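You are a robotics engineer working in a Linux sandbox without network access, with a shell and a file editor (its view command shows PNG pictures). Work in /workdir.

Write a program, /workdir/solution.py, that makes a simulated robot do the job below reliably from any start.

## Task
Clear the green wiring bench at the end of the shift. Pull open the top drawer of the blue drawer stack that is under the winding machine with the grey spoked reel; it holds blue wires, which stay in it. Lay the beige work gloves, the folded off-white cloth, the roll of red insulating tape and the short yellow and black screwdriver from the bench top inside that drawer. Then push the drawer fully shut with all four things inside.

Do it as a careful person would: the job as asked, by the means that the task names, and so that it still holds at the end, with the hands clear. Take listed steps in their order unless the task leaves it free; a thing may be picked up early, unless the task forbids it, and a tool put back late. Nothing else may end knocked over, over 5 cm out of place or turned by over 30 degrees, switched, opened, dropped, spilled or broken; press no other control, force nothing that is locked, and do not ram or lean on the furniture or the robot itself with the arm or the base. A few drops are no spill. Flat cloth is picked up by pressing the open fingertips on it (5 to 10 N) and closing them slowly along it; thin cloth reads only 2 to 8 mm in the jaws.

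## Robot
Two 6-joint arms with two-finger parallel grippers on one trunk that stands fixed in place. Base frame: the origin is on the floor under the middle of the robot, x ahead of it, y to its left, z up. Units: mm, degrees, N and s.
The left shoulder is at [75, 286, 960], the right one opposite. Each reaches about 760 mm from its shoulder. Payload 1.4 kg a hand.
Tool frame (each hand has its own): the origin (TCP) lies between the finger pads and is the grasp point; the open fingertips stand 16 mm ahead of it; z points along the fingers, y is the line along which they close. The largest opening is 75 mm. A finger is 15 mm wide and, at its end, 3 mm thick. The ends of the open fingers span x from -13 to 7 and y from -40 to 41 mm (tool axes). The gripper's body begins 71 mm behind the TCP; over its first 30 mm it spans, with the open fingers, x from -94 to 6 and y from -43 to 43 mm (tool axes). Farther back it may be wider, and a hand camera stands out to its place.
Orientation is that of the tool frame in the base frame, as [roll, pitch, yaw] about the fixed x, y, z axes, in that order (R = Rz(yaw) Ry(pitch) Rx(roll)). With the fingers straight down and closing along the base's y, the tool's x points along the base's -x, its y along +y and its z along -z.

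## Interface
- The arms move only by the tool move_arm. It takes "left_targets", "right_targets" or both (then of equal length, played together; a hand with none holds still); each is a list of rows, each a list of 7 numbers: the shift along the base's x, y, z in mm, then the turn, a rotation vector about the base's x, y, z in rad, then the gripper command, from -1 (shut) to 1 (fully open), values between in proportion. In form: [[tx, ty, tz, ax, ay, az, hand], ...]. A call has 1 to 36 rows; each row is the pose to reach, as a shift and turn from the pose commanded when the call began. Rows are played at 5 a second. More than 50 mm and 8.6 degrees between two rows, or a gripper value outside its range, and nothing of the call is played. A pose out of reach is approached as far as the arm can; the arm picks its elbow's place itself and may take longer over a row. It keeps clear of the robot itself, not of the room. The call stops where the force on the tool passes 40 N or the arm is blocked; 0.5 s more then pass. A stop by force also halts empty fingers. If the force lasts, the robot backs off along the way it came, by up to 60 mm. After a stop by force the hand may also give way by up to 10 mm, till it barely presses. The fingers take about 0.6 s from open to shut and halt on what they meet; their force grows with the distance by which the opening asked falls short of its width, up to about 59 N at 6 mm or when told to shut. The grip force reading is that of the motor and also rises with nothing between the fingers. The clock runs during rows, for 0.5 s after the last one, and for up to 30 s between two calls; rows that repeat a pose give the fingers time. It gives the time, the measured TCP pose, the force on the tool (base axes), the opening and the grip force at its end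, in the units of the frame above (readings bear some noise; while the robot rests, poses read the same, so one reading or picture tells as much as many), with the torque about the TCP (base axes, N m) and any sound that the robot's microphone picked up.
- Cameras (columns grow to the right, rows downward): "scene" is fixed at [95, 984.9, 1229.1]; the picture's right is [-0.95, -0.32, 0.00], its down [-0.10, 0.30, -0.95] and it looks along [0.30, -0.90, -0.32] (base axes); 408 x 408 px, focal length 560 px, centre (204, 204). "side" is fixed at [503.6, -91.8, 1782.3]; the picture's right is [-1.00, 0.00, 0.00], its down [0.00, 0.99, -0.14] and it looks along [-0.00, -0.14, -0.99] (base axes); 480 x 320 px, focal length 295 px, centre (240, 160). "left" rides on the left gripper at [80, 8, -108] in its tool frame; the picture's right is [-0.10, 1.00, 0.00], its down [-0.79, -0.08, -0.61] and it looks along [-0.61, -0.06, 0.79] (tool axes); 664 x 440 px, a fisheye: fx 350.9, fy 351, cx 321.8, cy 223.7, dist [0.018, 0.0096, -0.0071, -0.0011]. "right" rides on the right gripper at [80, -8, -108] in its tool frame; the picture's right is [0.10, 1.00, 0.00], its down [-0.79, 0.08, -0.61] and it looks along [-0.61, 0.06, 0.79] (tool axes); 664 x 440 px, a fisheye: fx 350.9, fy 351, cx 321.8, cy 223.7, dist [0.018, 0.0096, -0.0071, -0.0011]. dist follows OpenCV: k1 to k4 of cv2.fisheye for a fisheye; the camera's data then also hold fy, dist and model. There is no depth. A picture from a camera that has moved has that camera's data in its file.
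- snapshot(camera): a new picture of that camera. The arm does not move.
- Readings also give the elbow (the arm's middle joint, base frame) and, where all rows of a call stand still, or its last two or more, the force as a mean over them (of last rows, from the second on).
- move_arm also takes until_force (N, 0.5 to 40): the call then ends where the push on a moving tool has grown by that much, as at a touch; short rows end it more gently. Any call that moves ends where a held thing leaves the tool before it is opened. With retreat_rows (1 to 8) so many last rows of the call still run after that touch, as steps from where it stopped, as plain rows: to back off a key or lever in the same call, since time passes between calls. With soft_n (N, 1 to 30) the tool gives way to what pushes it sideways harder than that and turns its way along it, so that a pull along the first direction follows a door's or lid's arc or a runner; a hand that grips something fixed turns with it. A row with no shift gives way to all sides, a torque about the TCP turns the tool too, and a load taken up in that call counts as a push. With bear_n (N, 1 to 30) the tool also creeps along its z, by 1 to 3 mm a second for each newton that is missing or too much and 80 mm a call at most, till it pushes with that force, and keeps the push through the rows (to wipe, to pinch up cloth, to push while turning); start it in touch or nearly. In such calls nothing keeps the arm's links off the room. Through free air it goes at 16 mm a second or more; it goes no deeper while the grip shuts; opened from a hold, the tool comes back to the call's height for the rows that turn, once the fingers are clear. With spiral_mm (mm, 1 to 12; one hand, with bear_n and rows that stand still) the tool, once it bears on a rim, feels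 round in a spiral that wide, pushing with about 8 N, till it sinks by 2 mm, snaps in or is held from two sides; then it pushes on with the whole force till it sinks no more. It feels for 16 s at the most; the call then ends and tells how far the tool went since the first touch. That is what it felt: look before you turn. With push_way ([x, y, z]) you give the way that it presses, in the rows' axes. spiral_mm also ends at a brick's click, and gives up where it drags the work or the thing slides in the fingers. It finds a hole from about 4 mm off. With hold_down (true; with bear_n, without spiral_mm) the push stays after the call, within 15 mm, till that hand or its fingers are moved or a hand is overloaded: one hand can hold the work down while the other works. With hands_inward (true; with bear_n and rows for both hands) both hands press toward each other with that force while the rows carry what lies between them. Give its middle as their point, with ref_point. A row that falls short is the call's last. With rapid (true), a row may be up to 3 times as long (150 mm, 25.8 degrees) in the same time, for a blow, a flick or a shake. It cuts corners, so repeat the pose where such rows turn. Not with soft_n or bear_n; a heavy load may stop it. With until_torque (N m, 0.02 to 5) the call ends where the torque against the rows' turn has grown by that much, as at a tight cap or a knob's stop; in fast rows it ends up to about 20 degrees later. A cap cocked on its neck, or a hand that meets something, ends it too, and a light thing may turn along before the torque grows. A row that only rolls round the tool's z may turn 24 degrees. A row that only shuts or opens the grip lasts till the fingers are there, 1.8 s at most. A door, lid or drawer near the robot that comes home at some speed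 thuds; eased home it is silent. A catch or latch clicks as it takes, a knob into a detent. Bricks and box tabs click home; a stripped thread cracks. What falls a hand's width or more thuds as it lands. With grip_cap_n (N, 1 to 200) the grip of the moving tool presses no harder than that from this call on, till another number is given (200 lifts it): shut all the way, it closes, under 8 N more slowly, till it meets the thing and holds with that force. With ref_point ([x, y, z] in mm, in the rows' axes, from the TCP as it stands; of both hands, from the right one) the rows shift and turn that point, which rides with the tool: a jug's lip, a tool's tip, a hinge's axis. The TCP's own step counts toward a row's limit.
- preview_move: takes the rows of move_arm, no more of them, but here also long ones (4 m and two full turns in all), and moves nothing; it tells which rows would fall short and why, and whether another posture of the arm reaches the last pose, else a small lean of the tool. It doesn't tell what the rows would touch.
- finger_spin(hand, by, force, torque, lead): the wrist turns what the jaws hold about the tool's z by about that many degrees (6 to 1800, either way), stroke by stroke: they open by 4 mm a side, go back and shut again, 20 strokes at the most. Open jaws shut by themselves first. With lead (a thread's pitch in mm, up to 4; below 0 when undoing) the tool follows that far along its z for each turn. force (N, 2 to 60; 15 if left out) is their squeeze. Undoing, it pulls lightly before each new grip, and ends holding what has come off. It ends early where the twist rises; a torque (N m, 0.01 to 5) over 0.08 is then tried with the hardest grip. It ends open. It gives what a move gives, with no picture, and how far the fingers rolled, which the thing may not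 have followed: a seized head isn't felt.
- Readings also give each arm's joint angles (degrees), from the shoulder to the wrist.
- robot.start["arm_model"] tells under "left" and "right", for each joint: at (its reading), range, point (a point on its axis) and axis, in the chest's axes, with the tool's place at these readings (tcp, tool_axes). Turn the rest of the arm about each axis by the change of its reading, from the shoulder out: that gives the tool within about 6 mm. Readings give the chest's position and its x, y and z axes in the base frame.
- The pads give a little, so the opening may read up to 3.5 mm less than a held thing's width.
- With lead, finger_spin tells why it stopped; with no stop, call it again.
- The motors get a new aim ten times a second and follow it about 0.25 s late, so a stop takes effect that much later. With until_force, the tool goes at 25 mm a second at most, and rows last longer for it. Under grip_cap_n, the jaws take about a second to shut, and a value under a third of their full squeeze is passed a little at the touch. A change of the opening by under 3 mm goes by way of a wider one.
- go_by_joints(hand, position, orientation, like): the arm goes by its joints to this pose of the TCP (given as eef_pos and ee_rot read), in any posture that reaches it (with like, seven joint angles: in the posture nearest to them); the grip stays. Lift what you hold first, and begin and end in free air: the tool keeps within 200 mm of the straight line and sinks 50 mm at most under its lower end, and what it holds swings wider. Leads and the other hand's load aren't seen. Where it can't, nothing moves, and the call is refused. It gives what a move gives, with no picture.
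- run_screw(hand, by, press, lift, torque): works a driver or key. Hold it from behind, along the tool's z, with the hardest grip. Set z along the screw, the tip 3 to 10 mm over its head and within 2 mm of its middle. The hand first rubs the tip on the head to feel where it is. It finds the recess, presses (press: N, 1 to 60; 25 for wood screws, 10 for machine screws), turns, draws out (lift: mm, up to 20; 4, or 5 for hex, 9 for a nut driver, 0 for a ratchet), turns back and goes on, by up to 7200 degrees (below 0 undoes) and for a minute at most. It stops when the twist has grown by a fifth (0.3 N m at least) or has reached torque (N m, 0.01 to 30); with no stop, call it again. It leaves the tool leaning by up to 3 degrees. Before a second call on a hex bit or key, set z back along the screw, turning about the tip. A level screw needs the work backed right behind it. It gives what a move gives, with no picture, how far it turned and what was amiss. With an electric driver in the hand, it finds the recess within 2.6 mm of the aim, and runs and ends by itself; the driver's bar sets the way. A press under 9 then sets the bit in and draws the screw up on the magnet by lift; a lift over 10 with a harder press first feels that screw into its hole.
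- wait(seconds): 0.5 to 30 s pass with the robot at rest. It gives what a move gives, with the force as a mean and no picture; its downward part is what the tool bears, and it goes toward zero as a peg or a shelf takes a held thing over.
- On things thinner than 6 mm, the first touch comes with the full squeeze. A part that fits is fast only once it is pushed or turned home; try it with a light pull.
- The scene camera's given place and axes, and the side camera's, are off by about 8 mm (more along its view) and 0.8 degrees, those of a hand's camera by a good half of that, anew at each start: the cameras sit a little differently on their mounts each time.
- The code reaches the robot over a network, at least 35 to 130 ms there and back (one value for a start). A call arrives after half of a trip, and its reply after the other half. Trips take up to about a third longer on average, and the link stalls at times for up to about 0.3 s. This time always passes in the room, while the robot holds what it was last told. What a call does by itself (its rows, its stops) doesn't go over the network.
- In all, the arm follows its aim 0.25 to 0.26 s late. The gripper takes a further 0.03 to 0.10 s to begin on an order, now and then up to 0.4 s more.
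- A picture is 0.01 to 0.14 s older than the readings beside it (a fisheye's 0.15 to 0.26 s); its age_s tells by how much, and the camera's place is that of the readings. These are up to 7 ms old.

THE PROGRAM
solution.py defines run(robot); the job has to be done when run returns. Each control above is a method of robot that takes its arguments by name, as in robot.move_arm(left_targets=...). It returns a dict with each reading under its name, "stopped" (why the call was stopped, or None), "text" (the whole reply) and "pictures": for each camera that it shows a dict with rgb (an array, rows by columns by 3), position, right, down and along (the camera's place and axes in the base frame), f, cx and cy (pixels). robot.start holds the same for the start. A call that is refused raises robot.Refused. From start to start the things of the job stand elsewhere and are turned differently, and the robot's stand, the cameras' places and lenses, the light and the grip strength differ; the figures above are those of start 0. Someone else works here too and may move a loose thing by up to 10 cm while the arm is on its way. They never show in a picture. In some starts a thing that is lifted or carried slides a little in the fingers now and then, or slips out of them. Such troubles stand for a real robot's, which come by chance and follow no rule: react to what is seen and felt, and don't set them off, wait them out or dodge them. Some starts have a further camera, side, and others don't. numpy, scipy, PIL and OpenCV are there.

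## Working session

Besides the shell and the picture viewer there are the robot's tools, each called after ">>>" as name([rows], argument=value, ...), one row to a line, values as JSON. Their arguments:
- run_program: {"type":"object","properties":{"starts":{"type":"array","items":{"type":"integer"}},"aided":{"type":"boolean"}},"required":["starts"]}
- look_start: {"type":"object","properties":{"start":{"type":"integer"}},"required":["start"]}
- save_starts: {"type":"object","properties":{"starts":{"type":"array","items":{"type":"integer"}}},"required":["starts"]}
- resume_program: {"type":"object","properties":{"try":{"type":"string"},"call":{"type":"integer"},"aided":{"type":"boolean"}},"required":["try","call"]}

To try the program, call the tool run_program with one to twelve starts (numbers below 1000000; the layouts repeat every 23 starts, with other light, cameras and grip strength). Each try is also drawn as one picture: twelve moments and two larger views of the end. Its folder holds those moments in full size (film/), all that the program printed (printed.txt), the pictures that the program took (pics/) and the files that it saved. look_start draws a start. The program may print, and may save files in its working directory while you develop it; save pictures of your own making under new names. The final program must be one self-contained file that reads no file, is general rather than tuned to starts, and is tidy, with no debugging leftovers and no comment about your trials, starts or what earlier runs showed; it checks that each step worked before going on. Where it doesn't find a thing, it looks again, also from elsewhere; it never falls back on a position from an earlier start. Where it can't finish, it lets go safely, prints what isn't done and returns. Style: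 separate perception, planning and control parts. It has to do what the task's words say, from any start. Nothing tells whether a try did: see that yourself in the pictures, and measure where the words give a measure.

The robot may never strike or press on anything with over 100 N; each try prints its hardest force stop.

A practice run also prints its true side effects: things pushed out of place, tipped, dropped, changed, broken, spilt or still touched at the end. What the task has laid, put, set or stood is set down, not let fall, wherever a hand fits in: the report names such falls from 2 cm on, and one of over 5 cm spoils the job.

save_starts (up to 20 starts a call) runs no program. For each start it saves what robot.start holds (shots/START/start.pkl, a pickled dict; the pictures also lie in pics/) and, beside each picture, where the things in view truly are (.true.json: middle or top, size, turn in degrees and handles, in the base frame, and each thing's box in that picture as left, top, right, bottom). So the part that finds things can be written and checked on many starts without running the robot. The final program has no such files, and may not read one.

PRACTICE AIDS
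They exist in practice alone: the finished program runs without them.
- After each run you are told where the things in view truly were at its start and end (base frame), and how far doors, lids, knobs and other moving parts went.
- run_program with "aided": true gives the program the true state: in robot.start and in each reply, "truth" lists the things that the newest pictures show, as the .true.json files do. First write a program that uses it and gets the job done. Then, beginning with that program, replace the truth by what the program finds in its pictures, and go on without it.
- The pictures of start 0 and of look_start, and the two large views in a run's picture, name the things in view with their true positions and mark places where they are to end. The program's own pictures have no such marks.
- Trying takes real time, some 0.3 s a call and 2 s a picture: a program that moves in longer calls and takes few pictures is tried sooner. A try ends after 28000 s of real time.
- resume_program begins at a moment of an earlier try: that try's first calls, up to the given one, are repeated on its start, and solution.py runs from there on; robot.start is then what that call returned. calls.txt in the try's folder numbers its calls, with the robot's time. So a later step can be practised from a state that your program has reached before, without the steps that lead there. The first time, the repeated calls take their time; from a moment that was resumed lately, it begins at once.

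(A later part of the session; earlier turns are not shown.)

```bash
cd /workdir && ls && wc -l src/*.py && cat mk.sh && cat src/a_head.py src/a2_model.py
```

```text
cam.py
dv.py
e1.py
e2.py
e3.py
e4.py
e5.py
e6.py
e7.py
f.sed
fake.py
kin.py
lg.sh
mk.sh
mont.py
ov.py
pics
pr.sh
runs
shots
solution.py
src
src_013
src_015
src_016
src_old1
src_old2
src_old3
start0
sub.py
t1.py
t10.py
t11.py
t12.py
t13.py
t14.py
t15.py
t16.py
t17.py
t18.py
t19.py
t2.py
t20.py
t21.py
t22.py
t23.py
t24.py
t25.py
t26.py
t27.py
t28.py
t29.py
t3.py
t30.py
t31.py
t32.py
t33.py
t34.py
t35.py
t36.py
t37.py
t38.py
t39.py
t4.py
t40.py
t41.py
t42.py
t43.py
t44.py
t5.py
t6.py
t7.py
t8.py
t9.py
tab.py
v
vw.py
    66 src/a2_model.py
   147 src/a_head.py
   242 src/b1_picture.py
    83 src/b2_bench.py
   229 src/b3_things.py
    42 src/b4_eyes.py
   315 src/c2_moves.py
   209 src/c_plan.py
   161 src/d_control.py
   471 src/e_job.py
   104 src/x_dev.py
    16 src/y_reopen.py
  2085 total
cat src/a_head.py src/a2_model.py src/b1_picture.py src/b2_bench.py src/b3_things.py src/b4_eyes.py src/c_plan.py src/c2_moves.py src/d_control.py src/e_job.py $1 > solution.py
"""Clear the wiring bench: open the drawer, lay four things in it, push it shut.

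Parts: geometry helpers, perception, planning, control, and the job itself.
Units are mm, degrees in the constants and radians inside.

The bench frame has its origin on the floor under the middle of the shut
drawer's handle, x along the bench (to the left for one who faces it), y out of
the bench along the drawer's runners and z up.
"""
import contextlib
import itertools
from dataclasses import dataclass, replace

import cv2
import numpy as np
from scipy import linalg, ndimage
from scipy.spatial.transform import Rotation

# =============================================================================
# Geometry helpers
# =============================================================================

ALONG, OUT, UP = np.eye(3)


class Failure(Exception):
    """A step of the job cannot be done."""


class Setback(Exception):
    """A step of the job did not work, and may be tried again."""


def unit(v):
    v = np.asarray(v, float)
    return v / np.maximum(np.linalg.norm(v, axis=-1, keepdims=True), 1e-12)


def turn(vector):
    """Rotation matrix of a rotation vector."""
    return Rotation.from_rotvec(vector).as_matrix()


def turn_vector(matrix):
    return Rotation.from_matrix(matrix).as_rotvec()


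def heading(angle):
    """Level unit vector(s) at an angle from the x axis."""
    angle = np.asarray(angle, float)
    return np.stack([np.cos(angle), np.sin(angle), np.zeros_like(angle)], -1)


def bearing(vector):
    return np.arctan2(vector[..., 1], vector[..., 0])


def wrap(angle, period=2 * np.pi):
    return (angle + period / 2) % period - period / 2


@dataclass
class Pose:
    """A frame: its origin p and its axes, the columns of R."""
    p: np.ndarray
    R: np.ndarray

    def out(self, points):
        return np.asarray(points, float) @ self.R.T + self.p

    def into(self, points):
        return (np.asarray(points, float) - self.p) @ self.R

    def __matmul__(self, other):
        return Pose(self.out(other.p), self.R @ other.R)

    def inverse(self):
        return Pose(-self.p @ self.R, self.R.T)

    def shifted(self, shift):
        return Pose(self.p + shift, self.R)

    def moved(self, move):
        """Turned about its origin by the first three values, and shifted by the last three."""
        return Pose(self.p + move[3:], turn(move[:3]) @ self.R)

    def backed(self, distance):
        return self.shifted(-distance * self.R[:, 2])

    def toward(self, other, part):
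        swing = turn_vector(other.R @ self.R.T)
        return Pose(self.p + part * (other.p - self.p), turn(part * swing) @ self.R)

    def gap(self, other):
        """Distance and angle to another pose."""
        return np.linalg.norm(other.p - self.p), np.linalg.norm(turn_vector(other.R @ self.R.T))


def level_pose(point, angle):
    return Pose(np.asarray(point, float), turn(angle * UP))


def tool_axes(way, closing):
    """Orientation with the fingers along one direction, closing as near as can be along another."""
    z = unit(way)
    y = unit(closing - z * np.sum(closing * z, -1, keepdims=True))
    return np.stack([np.cross(y, z), y, np.broadcast_to(z, y.shape)], -1)


def leaning(azimuth, tilt, roll=0.0):
    """Orientations with the fingers tilted from straight down toward an azimuth.

    With no roll they close along a level line, and the camera is on the lower side.
    """
    azimuth, tilt, roll = np.broadcast_arrays(azimuth, tilt, roll)
    way = heading(azimuth) * np.sin(tilt)[..., None] - UP * np.cos(tilt)[..., None]
    level = heading(azimuth + np.pi / 2)
    return tool_axes(way, level * np.cos(roll)[..., None] + np.cross(way, level) * np.sin(roll)[..., None])


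def moved_box(box, shift):
    return tuple(np.add(box, np.repeat(shift, 2)))


def box_round(points, margin=0.0):
    return tuple(np.ravel([np.min(points, 0) - margin, np.max(points, 0) + margin], order="F"))


def box_middle(box):
    return np.reshape(box, (3, 2)).mean(1)


def grid(*ranges):
    """All combinations of some values, as one flat array for each."""
    return [values.ravel().astype(float) for values in np.meshgrid(*ranges, indexing="ij")]


def level_grid(area, height, step):
    """Points on a level area (x, x, y, y), in rows."""
    x, y = np.meshgrid(np.arange(area[0], area[1] + 1e-6, step), np.arange(area[2], area[3] + 1e-6, step))
    return np.stack([x, y, np.full_like(x, height)], -1)


def degrees(first, last, step):
    return np.radians(np.arange(first, last + step / 2, step))


# =============================================================================
# The work place and the robot (boxes are x, x, y, y, z, z)
# =============================================================================

TOP = 800.0                 # height of the bench top
EDGE = -22.0                # y of its front edge
HANDLE = 699.0              # height of the drawer's handle
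WALL = (220.0, 714.0)       # x and height of the rim of its side walls
FLOOR = 605.0               # height of the drawer's floor
INSIDE = (-216, 216, -460, -57)     # of the shut drawer
PULLS = (380, 350, 320, 300, 280)   # how far the drawer may be drawn; its runners end at 400
WIDE = 330                  # far enough to leave room behind the wires
AJAR = 0.1                  # stands for a drawer that may or may not be shut

MAT = (-1500, 252, -712, -23.5, 795.5, TOP)
BOARD = (-1500, 256, -23, EDGE, 759, 795.5)         # the wooden edge under the mat
LABELS = [(-75, 75, -35, -35, 715, 744), (-75, 75, -35, -35, 552, 581)]     # of the top drawer and the next
STACK = (-238, 241, -51, -35, 98, 592)              # fronts of the lower drawers
BAR = (88, 6.2)                                     # a handle's half length and radius
HANDLES = (536, 163)                                # height of the second handle, and drop to the next
FLANGE = (-228.6, -247, 998, 109)                   # middle and radius of the wooden reel's face
FURNITURE = [(-1600, 1200, -750, EDGE, 759, TOP),   # bench top
             (-238, 800, -700, -35, 0, 760),        # drawer stacks
             (-95, 95, -35, 8, 0, 545)]             # handles of the lower drawers
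DRAWER = [(-238, 239, -52, -35, 590, 747), (-220, 220, -460, -35, 595, FLOOR),  # front, floor
          (-226, -214, -460, -35, 595, 718), (214, 226, -460, -35, 595, 718)]   # sides
ROUND_HANDLE = (-92, 92, -35, 7, HANDLE - 9, HANDLE + 9)
MACHINES = [(-338.5, 220, -440, -201, TOP, 819),      # winder: plate
            (-767, -570, -458, -143.5, TOP, 838),     # crimper: plate
            (-90, 0, -355, -255, 820, 965),         # winder: counter
            (95, 165, -280, -185, 1040, 1110),      # winder: crank
            (-745, -615, -440, -320, 840, 1140),    # crimper: column
            (-745, -615, -440, -165, 940, 1140),    # crimper: head
            (-665, -595, -540, -270, 1120, 1400),   # crimper: reel
            (310, 620, -480, -130, TOP, 930)]       # heater on the next bench
REELS = [(-228, 1000, 112, -385, -245), (125, 1000, 108, -385, -265)]   # x, z, radius, y, y

FINGER = np.array([(-44, 0, -38.5), (-7.6, 0, 15.3), (4.9, 0, 15.9), (7.3, 1.6, 14.2),      # its outline, from
                   (7.7, 6.2, -13.3), (7.7, 21.7, -50.5), (8.5, 22.6, -59.6)])              # the pad's plane

# How far things may be off, as square roots of covariances, in radians and mm.
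MOUNT_SPREAD = np.diag(np.repeat([0.008, 4.0], 3))      # a hand's camera on its gripper
FIXED_SPREAD = np.diag(np.repeat([0.014, 8.0], 3))      # a fixed camera
HAND_SPREAD = np.diag(np.repeat([0.045, 6.0], 3))       # a tool from its reading
REMNANT_SPREAD = np.diag(np.repeat([0.013, 5.5], 3))    # the same, once the joints' zeros are known
ZEROS_SPREAD = np.diag([0.014, 0.006, 0.009, 0.05, 0.028, 0.04]) + np.outer([0, -0.027, -0.038, 0, 0, 0], np.eye(6)[3])
EDGE_NOISE = 2.5                # pixels

TRUNK = [(-90, 171, -438, 438, 780, 858), (-70, 70, -70, 70, 0, 785),   # in the base frame
         (-85, -20, -32, 32, 850, 2000)]
BENCH_AREAS = [(-130, 170, -195, -25), (-620, -360, -195, -25), (-400, -120, -195, -25),     # its free parts
               (-565, -345, -420, -195), (60, 250, -195, -25), (-760, -560, -140, -25)]
THINGS = ("gloves", "cloth", "tape", "screwdriver")
GRIPS = {"handle": (5, 20), "wall": (1, 12), "gloves": (12, 42),       # openings that tell a good grip
         "cloth": (1.2, 25), "tape": (52, 68), "screwdriver": (24, 42)}
HANG = 115.0                # how far the cloth hangs below the TCP
GLOVES_SPAN = 140.0         # how far the gloves stand out ahead of it
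SIDES = ("left", "right")
CAMERA = np.array([80.0, 0.0, -108.0])  # about where a hand's camera is, in the tool frame
FULL_OPENING = 75.0
TIP = np.array([-3.0, 0.0, 16.0])       # the middle of the fingers' ends, in the tool frame
REST = {"left": np.radians([75, 105, 100, 80, 0, 0]), "right": np.radians([-75, 105, 100, 80, 0, 0])}
NO_LOAD = np.zeros((0, 4))
JOINT_WEIGHTS = np.array([500.0, 450.0, 400.0, 260.0, 200.0, 140.0])    # mm of travel for a radian
```

```bash
cd /workdir && cat src/c_plan.py
```

```text
# =============================================================================
# Planning: the arms and the room
# =============================================================================

class Arm:
    """Closed-form kinematics of one arm in the bench frame, for many postures at once.

    A posture holds: the heading of the arm's plane, the slope of the upper arm,
    the bends of elbow and wrist, the wrist's swing out of the plane, the roll.
    """

    def __init__(self, start, side, base):
        model = start["arm_model"][side]
        chest = base @ Pose(np.array(start["chest position"]), np.array(start["chest axes"]).T)
        moving = [i for i, axis in enumerate(model["axis"]) if np.any(axis)]
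        points = chest.out(np.array(model["point"])[moving])
        axes = unit(np.array(model["axis"])[moving] @ chest.R.T)
        tool = chest @ Pose(np.array(model["tcp"]), np.array(model["tool_axes"]).T)
        centre = points[5] + axes[5] * ((points[4] - points[5]) @ axes[5])
        self.ahead = bearing(base.R[:, 0])
        self.foot = np.array([*points[0][:2], points[1][2]])
        self.offset = np.linalg.norm(points[1] - self.foot)
        self.links = np.linalg.norm(np.diff([*points[1:4], centre], axis=0), axis=1)
        self.centre = tool.into(centre)
        self.zeros = np.zeros(6)    # by how much the joints stand beyond their readings
        now = self.posture(tool)
        frames = self.frames(now)
        own_axes = [UP, -frames["across"], frames["across"], frames["across"], frames["swing"], tool.R[:, 2]]
        signs = np.sign(np.sum(axes * own_axes, axis=1))
        play = np.array(model["range"])[moving] - np.array(model["at"])[moving, None]
        self.limits = np.sort(now[:, None] + np.radians(play) * signs[:, None], axis=1)

    def frames(self, q):
        """Joint points and tool pose of postures q."""
        q = np.asarray(q, float)
        out = heading(q[..., 0] + self.ahead)
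        across = np.cross(UP, out)
        slopes = q[..., 1:2] - np.cumsum(np.concatenate([0 * q[..., :1], q[..., 2:4]], -1), -1)
        ways = np.cos(slopes)[..., None] * out[..., None, :] + np.sin(slopes)[..., None] * UP
        shoulder = self.foot + self.offset * out
        chain = shoulder[..., None, :] + np.cumsum(ways * self.links[:, None], -2)
        swing = np.cross(ways[..., 2, :], across)
        z = np.cos(q[..., 4:5]) * ways[..., 2, :] + np.sin(q[..., 4:5]) * across
        x = -np.cos(q[..., 5:]) * swing - np.sin(q[..., 5:]) * np.cross(z, swing)
        R = np.stack([x, np.cross(z, x), z], -1)
        return dict(shoulder=shoulder, elbow=chain[..., 0, :], wrist=chain[..., 1, :], centre=chain[..., 2, :],
                    across=across, swing=swing, p=chain[..., 2, :] - R @ self.centre, R=R)

    def pose(self, q):
        frames = self.frames(q)
        return Pose(frames["p"], frames["R"])

    def postures(self, p, R):
        """Postures for tool poses, and the spare reach (below 0: too far)."""
        centre = p + R @ self.centre - self.foot
        out = heading(bearing(centre))
        across = np.cross(UP, out)
        x, z = np.broadcast_to(R[..., 0], centre.shape), np.broadcast_to(R[..., 2], centre.shape)
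        sideways = np.clip(np.sum(z * across, -1), -1, 1)
        way = unit(z - sideways[..., None] * across)
        wrist = centre - self.links[2] * way - self.offset * out
        r, h = np.sum(wrist * out, -1), wrist[..., 2]
        upper, fore = self.links[:2]
        bend = np.arccos(np.clip((r * r + h * h - upper ** 2 - fore ** 2) / (2 * upper * fore), -1, 1))
        slope = np.arctan2(h, r) + np.arctan2(fore * np.sin(bend), upper + fore * np.cos(bend))
        pitch = wrap(slope - bend - np.arctan2(way[..., 2], np.sum(way * out, -1)))
        swing = np.cross(way, across)
        roll = np.arctan2(-np.sum(x * np.cross(z, swing), -1), -np.sum(x * swing, -1))
        q = np.stack([wrap(bearing(centre) - self.ahead), slope, bend, pitch, np.arcsin(sideways), roll], -1)
        return q, upper + fore - np.hypot(r, h) * (1 + self.zeros[2] * np.tan(bend / 2) / 2)

    def posture(self, pose):
        return self.postures(pose.p, pose.R)[0]

    def jacobian(self, pose):
        """How the tool turns and shifts with each joint, at a pose."""
        f = self.frames(self.posture(pose) + 1e-4 * np.eye(7, 6, -1))
        return np.hstack([turn_vector(f["R"][1:] @ f["R"][0].T), f["p"][1:] - f["p"][0]]).T / 1e-4

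    def joint_room(self, q):
        """The least angle to a joint's end; the straight elbow does not count as one."""
        q = q - self.zeros
        room = np.minimum(q - self.limits[:, 0], self.limits[:, 1] - q)
        room[..., 2] = self.limits[2, 1] - q[..., 2]
        room[..., 3::2] *= np.cos(q[..., 4:5])      # with the wrist swung far, these two turn much for little
        return room.min(-1)

    def distance(self, points):
        """Level distance from the arm's first axis."""
        return np.linalg.norm((points - self.foot)[..., :2], axis=-1)

    def balls(self, q, opening=FULL_OPENING, load=NO_LOAD):
        """Balls (x, y, z, radius) that cover the arm, what hangs in the hand, and the hand."""
        f = self.frames(q)
        rise = np.cross(unit(f["wrist"] - f["elbow"]), f["across"])
        parts = [(f["shoulder"] + k * (f["elbow"] - f["shoulder"]), 48) for k in (0.5, 0.75, 1)]
        parts += [(f["elbow"] + k * (f["wrist"] - f["elbow"]) + 45 * (1 - k) ** 0.5 * rise, 42)
                  for k in (0.15, 0.4, 0.6, 0.8, 1)]
        parts += [(f["centre"], 42), (f["centre"] + 40 * f["swing"], 38)]
        parts += [(f["p"] + ball[:3], ball[3]) for ball in load]
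        parts += [(f["p"] + f["R"] @ ball[:3], ball[3]) for ball in hand_balls(opening)]
        return np.stack([np.concatenate([c, np.full_like(c[..., :1], r)], -1) for c, r in parts], -2)


def hand_balls(opening):
    """Balls in the tool frame that cover gripper and camera; the six of the fingers' ends come last."""
    body = [(x, y, -84, 14) for x in (-82, -44, -6) for y in (-31, 0, 31)]
    body += [(-44, 0, -120, 38), (88, 0, -116, 22), (50, 0, -118, 12), (15, 0, -120, 12)]
    finger = [(-70, 12, -68, 11), (-40, 14, -60, 14), (-8, 14, -60, 14), (-22, 9, -38, 12),
              (-4, 9, -32, 10), (-4, 5, -10, 8), (-2, 2, 12, 4)]
    return np.array(body + [(x, side * (opening / 2 + y), z, r) for x, y, z, r in finger for side in (-1, 1)], float)


def signed_distance(beyond):
    return np.linalg.norm(np.maximum(beyond, 0), axis=-1) + np.minimum(beyond.max(-1), 0)


def box_distance(points, box):
    return signed_distance(np.maximum(np.array(box[0::2]) - points, points - np.array(box[1::2])))


def reel_distance(points, reel):
    x, z, radius, back, front = reel
    return signed_distance(np.stack([np.hypot(points[..., 0] - x, points[..., 2] - z) - radius,
                                     np.maximum(back - points[..., 1], points[..., 1] - front)], -1))


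@dataclass
class Room:
    """What an arm has to keep clear of."""
    base: Pose                  # the robot's base frame
    drawn: float                # how far the drawer is out; may be one value for each posture
    drawer: list                # boxes round its parts when it is shut
    things: list                # boxes round the loose things
    other_arm: np.ndarray       # balls

    def gaps(self, balls):
        """For each ball, the gap to the nearest obstacle."""
        points = balls[..., :3]
        in_drawer = points - np.asarray(self.drawn)[..., None, None] * OUT
        in_base = self.base.into(points)
        gaps = [box_distance(points, box) for box in FURNITURE + MACHINES + self.things]
        gaps += [reel_distance(points, reel) for reel in REELS]
        gaps += [box_distance(in_drawer, box) for box in self.drawer]
        gaps += [box_distance(in_base, box) for box in TRUNK]
        gaps += [np.linalg.norm(points - ball[:3], axis=-1) - ball[3] for ball in self.other_arm]
        return np.min(gaps, 0) - balls[..., 3]

    def clearance(self, arm, q, opening, load=NO_LOAD, tips_back=np.zeros(3)):
        """For each posture, the least gap to the room and from the hand to its own upper arm.

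        Fingers that are meant to touch are judged as if they stood tips_back away.
        """
        balls = arm.balls(q, opening, load)
        balls[..., -6:, :3] += tips_back
        upper, hand = balls[..., :3, None, :], balls[..., None, 10:, :]
        own = np.linalg.norm(upper[..., :3] - hand[..., :3], axis=-1) - upper[..., 3] - hand[..., 3]
        gaps = self.gaps(balls)
        gaps[..., -6:] *= 2             # the fingertips' place is known best
        gaps[..., :10] -= 5             # that of the arm's links least
        return np.minimum(gaps.min(-1), own.min((-1, -2)) + 15)


def travel(a, b):
    return np.linalg.norm((b - a) * JOINT_WEIGHTS, axis=-1)


def between(a, b, step=15.0):
    return np.linspace(a, b, int(travel(a, b) / step) + 2)


def find_route(room, arm, start, goal, opening, load, margin=35.0):
    """Postures that lead from start to goal through free air, or None."""
    ends = np.array([start, goal])
    end_gaps = room.clearance(arm, ends, opening, load)

    def free(q):
        near_ends = end_gaps - 3 + 0.1 * travel(q[:, None], ends)
        return room.clearance(arm, q, opening, load) >= np.minimum(margin, near_ends.min(1))

    def linked(a, b):
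        return free(between(a, b)).all()

    if linked(start, goal):
        return [start, goal]
    raised = [arm.posture(arm.pose(q).shifted(height * UP)) for height in (80, 160, 240) for q in ends]
    rng = np.random.default_rng(0)
    for spread in (50, 100, 200, 320):
        nodes = start + rng.random((240, 1)) * (goal - start)
        nodes = nodes + rng.normal(size=nodes.shape) * spread / JOINT_WEIGHTS * [1, 1, 1, 0.6, 0.25, 0.3]
        nodes = np.vstack([raised, nodes])
        nodes = nodes[(arm.joint_room(nodes) > 0.1) & (nodes[:, 2] > 0.35)]
        nodes = nodes[free(nodes)]
        nodes = nodes[np.argsort(travel(start, nodes) + travel(nodes, goal))][:40]
        firsts, lasts = [], []
        for node in nodes:
            from_start, to_goal = linked(start, node), linked(node, goal)
            if from_start and to_goal:
                return [start, node, goal]
            firsts += [node] * int(from_start)
            lasts += [node] * int(to_goal)
        pairs = sorted(itertools.product(firsts, lasts),
                       key=lambda n: travel(start, n[0]) + travel(*n) + travel(n[1], goal))
        for first, last in pairs[:40]:
            if linked(first, last):
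                return [start, first, last, goal]
    return find_route(room, arm, start, goal, opening, load, margin - 12) if margin > 20 else None
```

```bash
cd /workdir && cat src/c2_moves.py
```

```text
# =============================================================================
# Planning: the moves of the job
# =============================================================================

HOVER = 35.0        # how far over a thing the last look at it is taken
# How to drag each thing: how far from its middle the fingers may press, the penalty for that,
# the height they press at, and the distance from the arm within which it can be grasped.
FETCHES = {"tape": ((0, 8, 16, 24), (0, 1, 3, 5), 12, 590), "screwdriver": ((-42, -35), (0, 2), 2, 590),
           "cloth": ((25, 35, 45, 53), (0, 0.3, 1, 2), 6, 620)}
# How much each thing in the drawer is shunned as ground for others, and from how far.
SHUNNED = {"gloves": (0.5, 10), "cloth": (1.5, 10), "wires": (10, 20), "tape": (3, 6), "screwdriver": (3, 6)}
CORNER = (-216, -85, EDGE, 70)      # of the drawer, beside the gloves; it is kept free for the screwdriver


@dataclass
class Plan:
    """Key poses of the tool for one move."""
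    poses: list
    cost: float


def shortfall(value, wanted):
    return np.maximum(1 - value / wanted, 0) ** 2


def cheapest(room, arm, points, axes, cost, opening, tips_back, load=NO_LOAD, least_gap=8.0, spare=(20, 50)):
    """The best of many candidates that the arm can do, or None.

    points and axes hold a list of key poses; each has a value for every candidate.
    An arm that is nearly stretched moves roughly; spare tells how much reach must and should be left.
    """
    p = np.stack([np.broadcast_to(point, (len(cost), 3)) for point in points], 1)
    R = np.stack([np.broadcast_to(one, (len(cost), 3, 3)) for one in axes], 1)
    q, left = arm.postures(p, R)
    left, joints = left.min(1), arm.joint_room(q).min(1)
    cost = cost + 4 * shortfall(joints, 0.35) + 3 * shortfall(left - spare[1] + 30, 30)
    order = np.array([i for i in np.argsort(cost) if joints[i] > 0.05 and left[i] > spare[0]], int)
    keys = np.arange(len(points))
    blend = np.maximum(1 - np.abs(np.arange(0, keys[-1] + 0.1, 0.25)[:, None] - keys), 0)
    drawn = blend @ np.broadcast_to(room.drawn, keys.shape)
    best = None
    for some in np.split(order, np.r_[60, 200, 500:len(order):1000]):
        if not len(some) or best and cost[some[0]] > best.cost:
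            break
        q = arm.postures(blend @ p[some], tool_axes(blend @ R[some, ..., 2], blend @ R[some, ..., 1]))[0]
        states, index = np.unique(np.c_[np.vstack(q), np.tile(drawn, len(q))].round(5), axis=0, return_inverse=True)
        gaps = replace(room, drawn=states[:, 6]).clearance(arm, states[:, :6], opening, load, tips_back)
        gaps = gaps[index].reshape(len(some), -1).min(1)
        total = np.where((gaps >= least_gap) & (arm.joint_room(q).min(1) > 0.04), cost[some] + 8 * shortfall(gaps, 35), np.inf)
        if total.min() < (best.cost if best else np.inf):
            i = some[np.argmin(total)]
            best = Plan([Pose(*pose) for pose in zip(p[i], R[i])], total.min())
    return best


def feasible(room, arm, pose, opening):
    """Whether the fingers can be set down at a pose."""
    return bool(cheapest(room, arm, [pose.p], [pose.R], np.zeros(1), opening, 13 * UP, least_gap=2, spare=(4, 0)))


def plan_escape(room, arm, pose, opening):
    """A short step, backward if that can be, that gets the hand out of a tight place."""
    shifts = 45 * unit(np.stack(grid(*[(-1, -0.5, 0, 0.5, 1)] * 3), -1))
    return cheapest(room, arm, [pose.p + shifts / 2, pose.p + shifts], [pose.R] * 2, shifts @ pose.R[:, 2] / 15,
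                    opening, 0 * UP, least_gap=-25, spare=(5, 0))


def sideways(swing, tilt, flip):
    """Orientations that point into the bench and close across a bar that runs along it."""
    way = np.stack([np.sin(swing), -np.cos(swing) * np.cos(tilt), -np.cos(swing) * np.sin(tilt)], -1)
    return tool_axes(way, flip[:, None] * np.cross(way, ALONG))


def tips_over(point, axes, height):
    """TCP positions that put the fingers' ends over a point, their lowest corner at a height."""
    corner = 10 * np.abs(axes[..., 2, 0])
    return point * [1, 1, 0] + (height + corner)[..., None] * UP - axes @ TIP


def plan_drawer(room, arm, goal=0):
    """Key poses at the handle: well clear of it, before it, on it from where it is until it is out by goal,
    and before it again. Pressing it home takes some more reach."""
    x, swing, tilt, more, flip, lift = grid((-35, 0, 35), degrees(-45, 45, 15), degrees(10, 59, 7),
                                            degrees(0, 50, 10), (-1, 1), (60, 30, 0) if room.drawn > 100 else [0])
    stations = room.drawn + np.array([0, 0, 0, 0.5, 1, 1]) * (goal - room.drawn)
    axes = [sideways(swing, tilt + more * y / max(*stations, PULLS[-1]), flip) for y in stations]
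    points = [x[:, None] * ALONG + y * OUT + HANDLE * UP for y in stations]
    for end in (0, 1, -1):
        points[end] = points[end] - np.interp(stations[end], (0, 200), (55, 40)) * axes[end][..., 2]
    points[0] = points[0] + lift[:, None] * UP
    cost = 1.5 * swing ** 2 + (x / 70) ** 2 + 3 * (tilt - 0.4) ** 2 + more ** 2 + (lift.max() - lift) / 20
    return cheapest(replace(room, drawn=stations), arm, points, axes, cost, 20, 0 * UP,
                    least_gap=4 if goal else 2, spare=(20, 50) if goal else (10, 66))


def plan_pull(room, arm):
    """The plan that draws the drawer out far, but not so far that the arm gets into a tight place."""
    best = None
    for goal in PULLS:
        penalty = (PULLS[0] - goal) / 15
        plan = plan_drawer(room, arm, goal) if not best or penalty < best.cost else None
        if plan and (not best or plan.cost + penalty < best.cost):
            best = Plan(plan.poses, plan.cost + penalty)
    return best


def plan_slide(room, arm, goal):
    """Key poses as at the handle, but for a grip from above on one of the drawer's side walls."""
    side, y, tilt, flip = grid((-1, 1), np.arange(60, 161, 20), degrees(-30, 30, 10), (-1, 1))
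    axes = tool_axes(np.stack([0 * tilt, -np.sin(tilt), -np.cos(tilt)], -1), flip[:, None] * ALONG)
    stations = room.drawn + np.array([0, 0, 0, 0.5, 1, 1]) * (goal - room.drawn)
    on = np.stack([side * WALL[0], y - min(room.drawn, goal), np.full_like(y, WALL[1] - 10)], -1)
    points = [on + station * OUT - back * axes[..., 2] for station, back in zip(stations, (150, 58, 0, 0, 0, 58))]
    return cheapest(replace(room, drawn=stations), arm, points, [axes] * 6, 3 * tilt ** 2, FULL_OPENING, 0 * UP)


def handle_opening(pose):
    """The steeper the tool, the less room its inner finger has behind the handle."""
    return float(np.interp(-pose.R[2, 2], (0.7, 0.92), (56, 36)))


def overhang(gloves):
    """The point near the middle of the gloves where they stand out farthest toward the bench's edge."""
    points = trace(np.vstack([gloves.outline, gloves.outline[:1]]))
    points = points[np.abs(points[:, 0] - gloves.middle[0]) < 17]
    return points[np.argmax(points[:, 1])]


def plan_gloves(room, arm, gloves, wires):
    """Key poses that take the gloves by their overhang and lay them at the drawer's back.

    They are: before the gloves, on them, lifted, carried along, carried out, lowered past the
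    bench's edge, standing on the floor, laid down, drawn back from under them, and clear.
    """
    swing, tilt, flip, carry, steep, place, back, gap = grid(
        degrees(-30, 30, 10), degrees(2, 14, 3), (-1, 1), degrees(5, 45, 10), degrees(42, 58, 8),
        (35, 55), (45, 33), (40, 25, 12))
    askew = wrap(bearing(gloves.axis), np.pi)
    level = sideways(swing, tilt, flip)
    carried, hanging = (sideways(swing - askew, slope, flip) for slope in (carry, steep))
    on = np.array([overhang(gloves)[0], EDGE + 18, TOP + 13])
    x = (place + (on - gloves.middle) @ heading(askew))[:, None] * ALONG
    high = -10 * OUT + (TOP + 175) * UP
    out = x + (EDGE + gap + GLOVES_SPAN * np.cos(steep))[:, None] * OUT
    y = np.clip(wires[2] - 105, 18, 50)
    down = x + [0, y + 30, 653]
    points = [on - back[:, None] * level[..., 2], on, on[0] * ALONG + high, x + high, out + 935 * UP, out + 835 * UP,
              x + [0, y, 750], down, down + 20 * OUT - 10 * hanging[..., 2],
              down + 20 * OUT - 60 * hanging[..., 2] + 110 * UP]
    axes = [level, level, sideways(swing, (tilt + carry) / 2, flip), carried] + [hanging] * 6
    cost = 3 * swing ** 2 + 20 * (tilt - 0.09) ** 2 + carry ** 2 + 2 * (steep - 0.73)
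    cost += (55 - place) / 50 + (45 - back) / 20 + 3 * shortfall(gap, 40)
    return cheapest(room, arm, points, axes, cost, 62, 14 * OUT, least_gap=2, spare=(10, 50))


def from_above(on, axes, back):
    """TCP positions on the way to some: where the camera has them in view, just over them, and on them."""
    return [on + HOVER * UP - back[:, None] * axes[..., 2], on + HOVER * UP, on]


def plan_grasp(room, arm, thing, tilt):
    """Key poses that lead round a small thing from above; the fingers close across it, if it is long."""
    long = thing.shape.symmetry > 0
    azimuths = bearing(thing.axis) + np.array([0, np.pi]) if long else degrees(0, 350, 10)
    azimuth, side, back = grid(azimuths, degrees(-15, 15, 5) if long else [0], (70, 120))
    axes = turn(side[:, None] * heading(azimuth)) @ leaning(azimuth, tilt)
    opening = grasp_opening(thing)
    on = tips_over(thing.middle + 7 * axes[..., 2], axes, TOP + opening / 2 * np.abs(axes[:, 2, 1]))
    cost = 3 * (np.abs(tilt) - 0.3) ** 2 + 40 * side ** 2 - back / 100 + 1.2
    return cheapest(room, arm, from_above(on, axes, back), [axes] * 3, cost, opening, 13 * UP)


def grasp_opening(thing):
    return min(np.ptp(thing.shape.corners[:, 1]) + 24, FULL_OPENING)


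def plan_pinch(room, arm, cloth):
    """Key poses that lead on to an edge of the cloth from above, with the outer finger a little lower."""
    side, along, tilt, flip, back = grid(range(4), (-25, -12, 0, 12, 25), degrees(-30, 30, 7.5), (-1, 1), (70, 120))
    first, second = cloth.outline[side.astype(int)], cloth.outline[side.astype(int) - 1]
    edge = unit(second - first)
    outward = np.cross(UP, edge)
    way = edge * np.sin(tilt)[:, None] - UP * np.cos(tilt)[:, None] - 0.09 * outward
    axes = tool_axes(way, flip[:, None] * outward)
    on = tips_over((first + second) / 2 + along[:, None] * edge - 11 * outward, axes, TOP + 3)
    cost = 4 * tilt ** 2 + (along / 35) ** 2 + 1.5 * (1 - outward[:, 1]) - back / 100 + 1.2
    return cheapest(room, arm, from_above(on, axes, back), [axes] * 3, cost, FULL_OPENING, 10 * UP)


def plan_drag(room, arm, thing, spots, penalties, shifts):
    """Key poses that set the shut fingers on one of some spots and slide a thing by one of some shifts."""
    sweeps = thing.outline + 5 * UP + np.linspace(0, 1, 7)[:, None, None, None] * shifts[:, None]
    gaps = np.min([box_distance(sweeps, box) for box in MACHINES + room.things], 0).min(-1)
    shifts = shifts[np.all(gaps >= np.minimum(gaps[0] - 1, 4), 0)]
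    if not len(shifts):
        return None
    shifts = shifts[np.argsort(np.linalg.norm(shifts, axis=1))[:6]]
    spot, shift, aside, tilt, roll = grid(range(len(spots)), range(len(shifts)), degrees(-20, 20, 10),
                                          degrees(15, 65, 5), np.radians([-105, -90, -75, 0, 75, 90, 105]))
    spots, penalties, shifts = spots[spot.astype(int)], penalties[spot.astype(int)], shifts[shift.astype(int)]
    axes = leaning(bearing(spots - arm.foot) + aside, tilt, roll)
    on = tips_over(spots, axes, spots[:, 2])
    cost = 3 * tilt ** 2 + penalties + np.linalg.norm(shifts, axis=1) / 60
    points = from_above(on, axes, np.full(len(on), 100)) + [on + shifts, on + shifts + 60 * UP]
    return cheapest(room, arm, points, [axes] * 5, cost, 0, 10 * UP, least_gap=3, spare=(6, 44))


def plan_fetch(room, arm, name, thing):
    """A drag that brings a thing that is too far for a grasp toward the arm."""
    offsets, penalties, height, reach = FETCHES[name]
    spots = thing.middle + np.outer(offsets, unit((arm.foot - thing.middle) * [1, 1, 0])) + height * UP
    shifts = level_grid((-240, 240, -40, 240), 0, 20).reshape(-1, 3)
    near = arm.distance(thing.middle + shifts) < min(reach, arm.distance(thing.middle) - 30)
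    shifts = shifts[near & (thing.middle[1] + shifts[:, 1] < EDGE - 40)]
    return plan_drag(room, arm, thing, spots, np.array(penalties), shifts)


def plan_nudge(room, arm, gloves):
    """A drag that makes the gloves stand out over the bench's edge."""
    shifts = np.outer((0, -30, 30), ALONG) + (EDGE + 19 - overhang(gloves)[1]) * OUT
    return plan_drag(room, arm, gloves, gloves.middle + 24 * UP[None], np.zeros(1), shifts)


def crowding(spots, radius, laid):
    """How much a disc at each spot would lie on what is in the drawer."""
    gaps = {name: box_distance(spots, (*box[:4], 0, 2 * TOP)) for name, box in laid.items()}
    return sum(weight * np.clip(1 - gaps[name] / (radius + distance), 0, 1.5)
               for name, (weight, distance) in SHUNNED.items() if name in laid)


def plan_set_down(room, arm, thing, grip, laid, leeway=0.0):
    """Key poses over and on a free or at least even spot of the drawer for a thing that was gripped at the pose grip.

    A plan that is made well ahead needs some leeway.
    """
    x, y, spin, lean = grid(np.arange(-170, 171, 20), np.arange(30, room.drawn - 90, 15),
                            degrees(0, 345, 15), degrees(-16, 16, 16))
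    on = np.stack([x, y, grip.p[2] - TOP + FLOOR + 20 * np.abs(lean)], -1)
    spins = turn((spin[:, None] - bearing(grip.R[:, 1])) * UP)
    axes = spins @ grip.R @ turn(lean[:, None] * OUT)
    fits = arm.postures(on, axes)[1] > 0
    on, spins, axes, lean = on[fits], spins[fits], axes[fits], lean[fits]
    fingers = np.outer((-0.5, 0, 0.5), grasp_opening(thing) * grip.R[:, 1])
    outline = np.vstack([trace(thing.outline - thing.middle, step=14), fingers])
    spots = on[:, None] + outline @ np.swapaxes(spins, 1, 2)
    margin = -box_distance(spots, open_floor(room.drawn)).max(1)
    crowded = crowding(spots, 0, laid)
    cost = crowded.mean(1) + 3 * crowded.max(1) - 2 * crowded.min(1) + 20 * shortfall(margin, 16) + 12 * lean ** 2
    if thing.shape.symmetry:        # laid along the runners, it cannot roll to the wires
        cost += (spins @ thing.axis)[:, 0] ** 2 * (0.5 + 2 * crowded.max(1))
    return cheapest(room, arm, [on + (TOP + 55 - FLOOR) * UP, on], [axes] * 2, cost, FULL_OPENING, 10 * UP,
                    least_gap=8 + leeway, spare=(12 + leeway, 50))


def plan_transfer(room, arm, thing, laid):
    """The grasp that is best together with the setting down that can follow it."""
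    grasps = [plan_grasp(room, arm, thing, tilt) for tilt in degrees(-35, 35, 7)]
    best = None
    for grasp in sorted(filter(None, grasps), key=lambda plan: plan.cost):
        if best and grasp.cost + 1.5 > best.cost:
            break
        set_down = plan_set_down(room, arm, thing, grasp.poses[-1], laid, 5)
        if set_down and (not best or grasp.cost + set_down.cost < best.cost):
            best = Plan(grasp.poses, grasp.cost + set_down.cost)
    return best


def plan_spread(room, arm, grip, laid):
    """Key poses that lay the hanging cloth flat: high, its end on the ground, half way, and down."""
    x, y, angle, flip, tilt, more = grid(np.arange(-145, 126, 15), np.arange(50, room.drawn - 120, 25),
                                         degrees(0, 330, 30), (-1, 1), degrees(0, 40, 5), degrees(0, 15, 15))
    middle, forward = np.stack([x, y, np.full_like(x, FLOOR + 26)], -1), heading(angle)
    upper, lower = (tool_axes(leaning(bearing(middle - arm.foot), slope)[..., 2], flip[:, None] * forward)
                    for slope in (tilt + more, tilt))
    end = middle - forward * HANG / 2
    points = [middle + (HANG + 139) * UP, end + HANG * UP,
              end + 0.6 * HANG * (forward + UP), end + 0.9 * HANG * forward + 25 * UP]
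    cost = crowding(middle, 50, {name: box for name, box in laid.items() if name != "gloves"})
    if "gloves" in laid:    # on them it leaves most of the floor free
        cost += np.linalg.norm((middle - box_middle(laid["gloves"]))[:, :2], axis=1) / 40
    cost += 2 * (np.sum(lower[..., 2] * forward, 1) + 0.26) ** 2 + more + 0.5 * np.sin(2 * angle) ** 2
    cost += 5 * (upper[:, 2, 0] - grip.R[2, 0]) ** 2
    return cheapest(room, arm, points, [upper, upper, lower, lower], cost, 40, 10 * UP, least_gap=4, spare=(10, 50))


def plan_passage(room, arm, start, goal, point, opening, load):
    """A pose at a point that lies well on the way between two postures."""
    azimuth, tilt, roll = grid(degrees(0, 330, 30), degrees(0, 45, 15), degrees(0, 345, 15))
    axes = leaning(azimuth, tilt, roll)
    q = arm.postures(point, axes)[0]
    return cheapest(room, arm, [point], [axes], (travel(start, q) + travel(q, goal)) / 60, opening, 0 * UP, load)


def clear_of_fingers(rays):
    """Whether some directions from a hand's camera, in tool axes, show in its picture past the open fingers."""
    pitch, aside = np.arctan2(-rays[..., 0], rays[..., 2]), np.abs(rays[..., 1])
    return (pitch > 0.08) & (aside < 0.68) & ((pitch < 0.52) | (aside < 0.18) & (pitch < 0.95))


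def plan_view(room, arm, area, height, near, used=()):
    """A pose close to the posture near from which the hand's camera sees a level area, away from used places."""
    targets = np.stack(grid(np.linspace(*area[:2], 6), np.linspace(*area[2:4], 5), [height + 5]), -1)
    azimuth, tilt, distance, roll = grid(degrees(0, 330, 30), degrees(5, 53, 16), (260, 330, 400, 480),
                                         degrees(0, 345, 15))
    sights = leaning(azimuth, tilt, roll)
    eyes = targets.mean(0) - distance[:, None] * sights[..., 2]
    axes = sights @ turn(0.32 * OUT)
    points = eyes - axes @ CAMERA
    seen = clear_of_fingers(unit(targets - eyes[:, None]) @ axes)
    seen &= ~hidden(targets + 0 * eyes[:, None], eyes[:, None], bench_solids(room.drawn))
    cost = 10 * (1 - seen.mean(1)) + 2 * tilt ** 2 + distance / 400 + travel(near, arm.postures(points, axes)[0]) / 500
    cost += sum(10 * shortfall(np.linalg.norm(points - place, axis=1), 200) for place in used)
    return cheapest(room, arm, [points], [axes], cost, FULL_OPENING, 0 * UP, least_gap=25)
```

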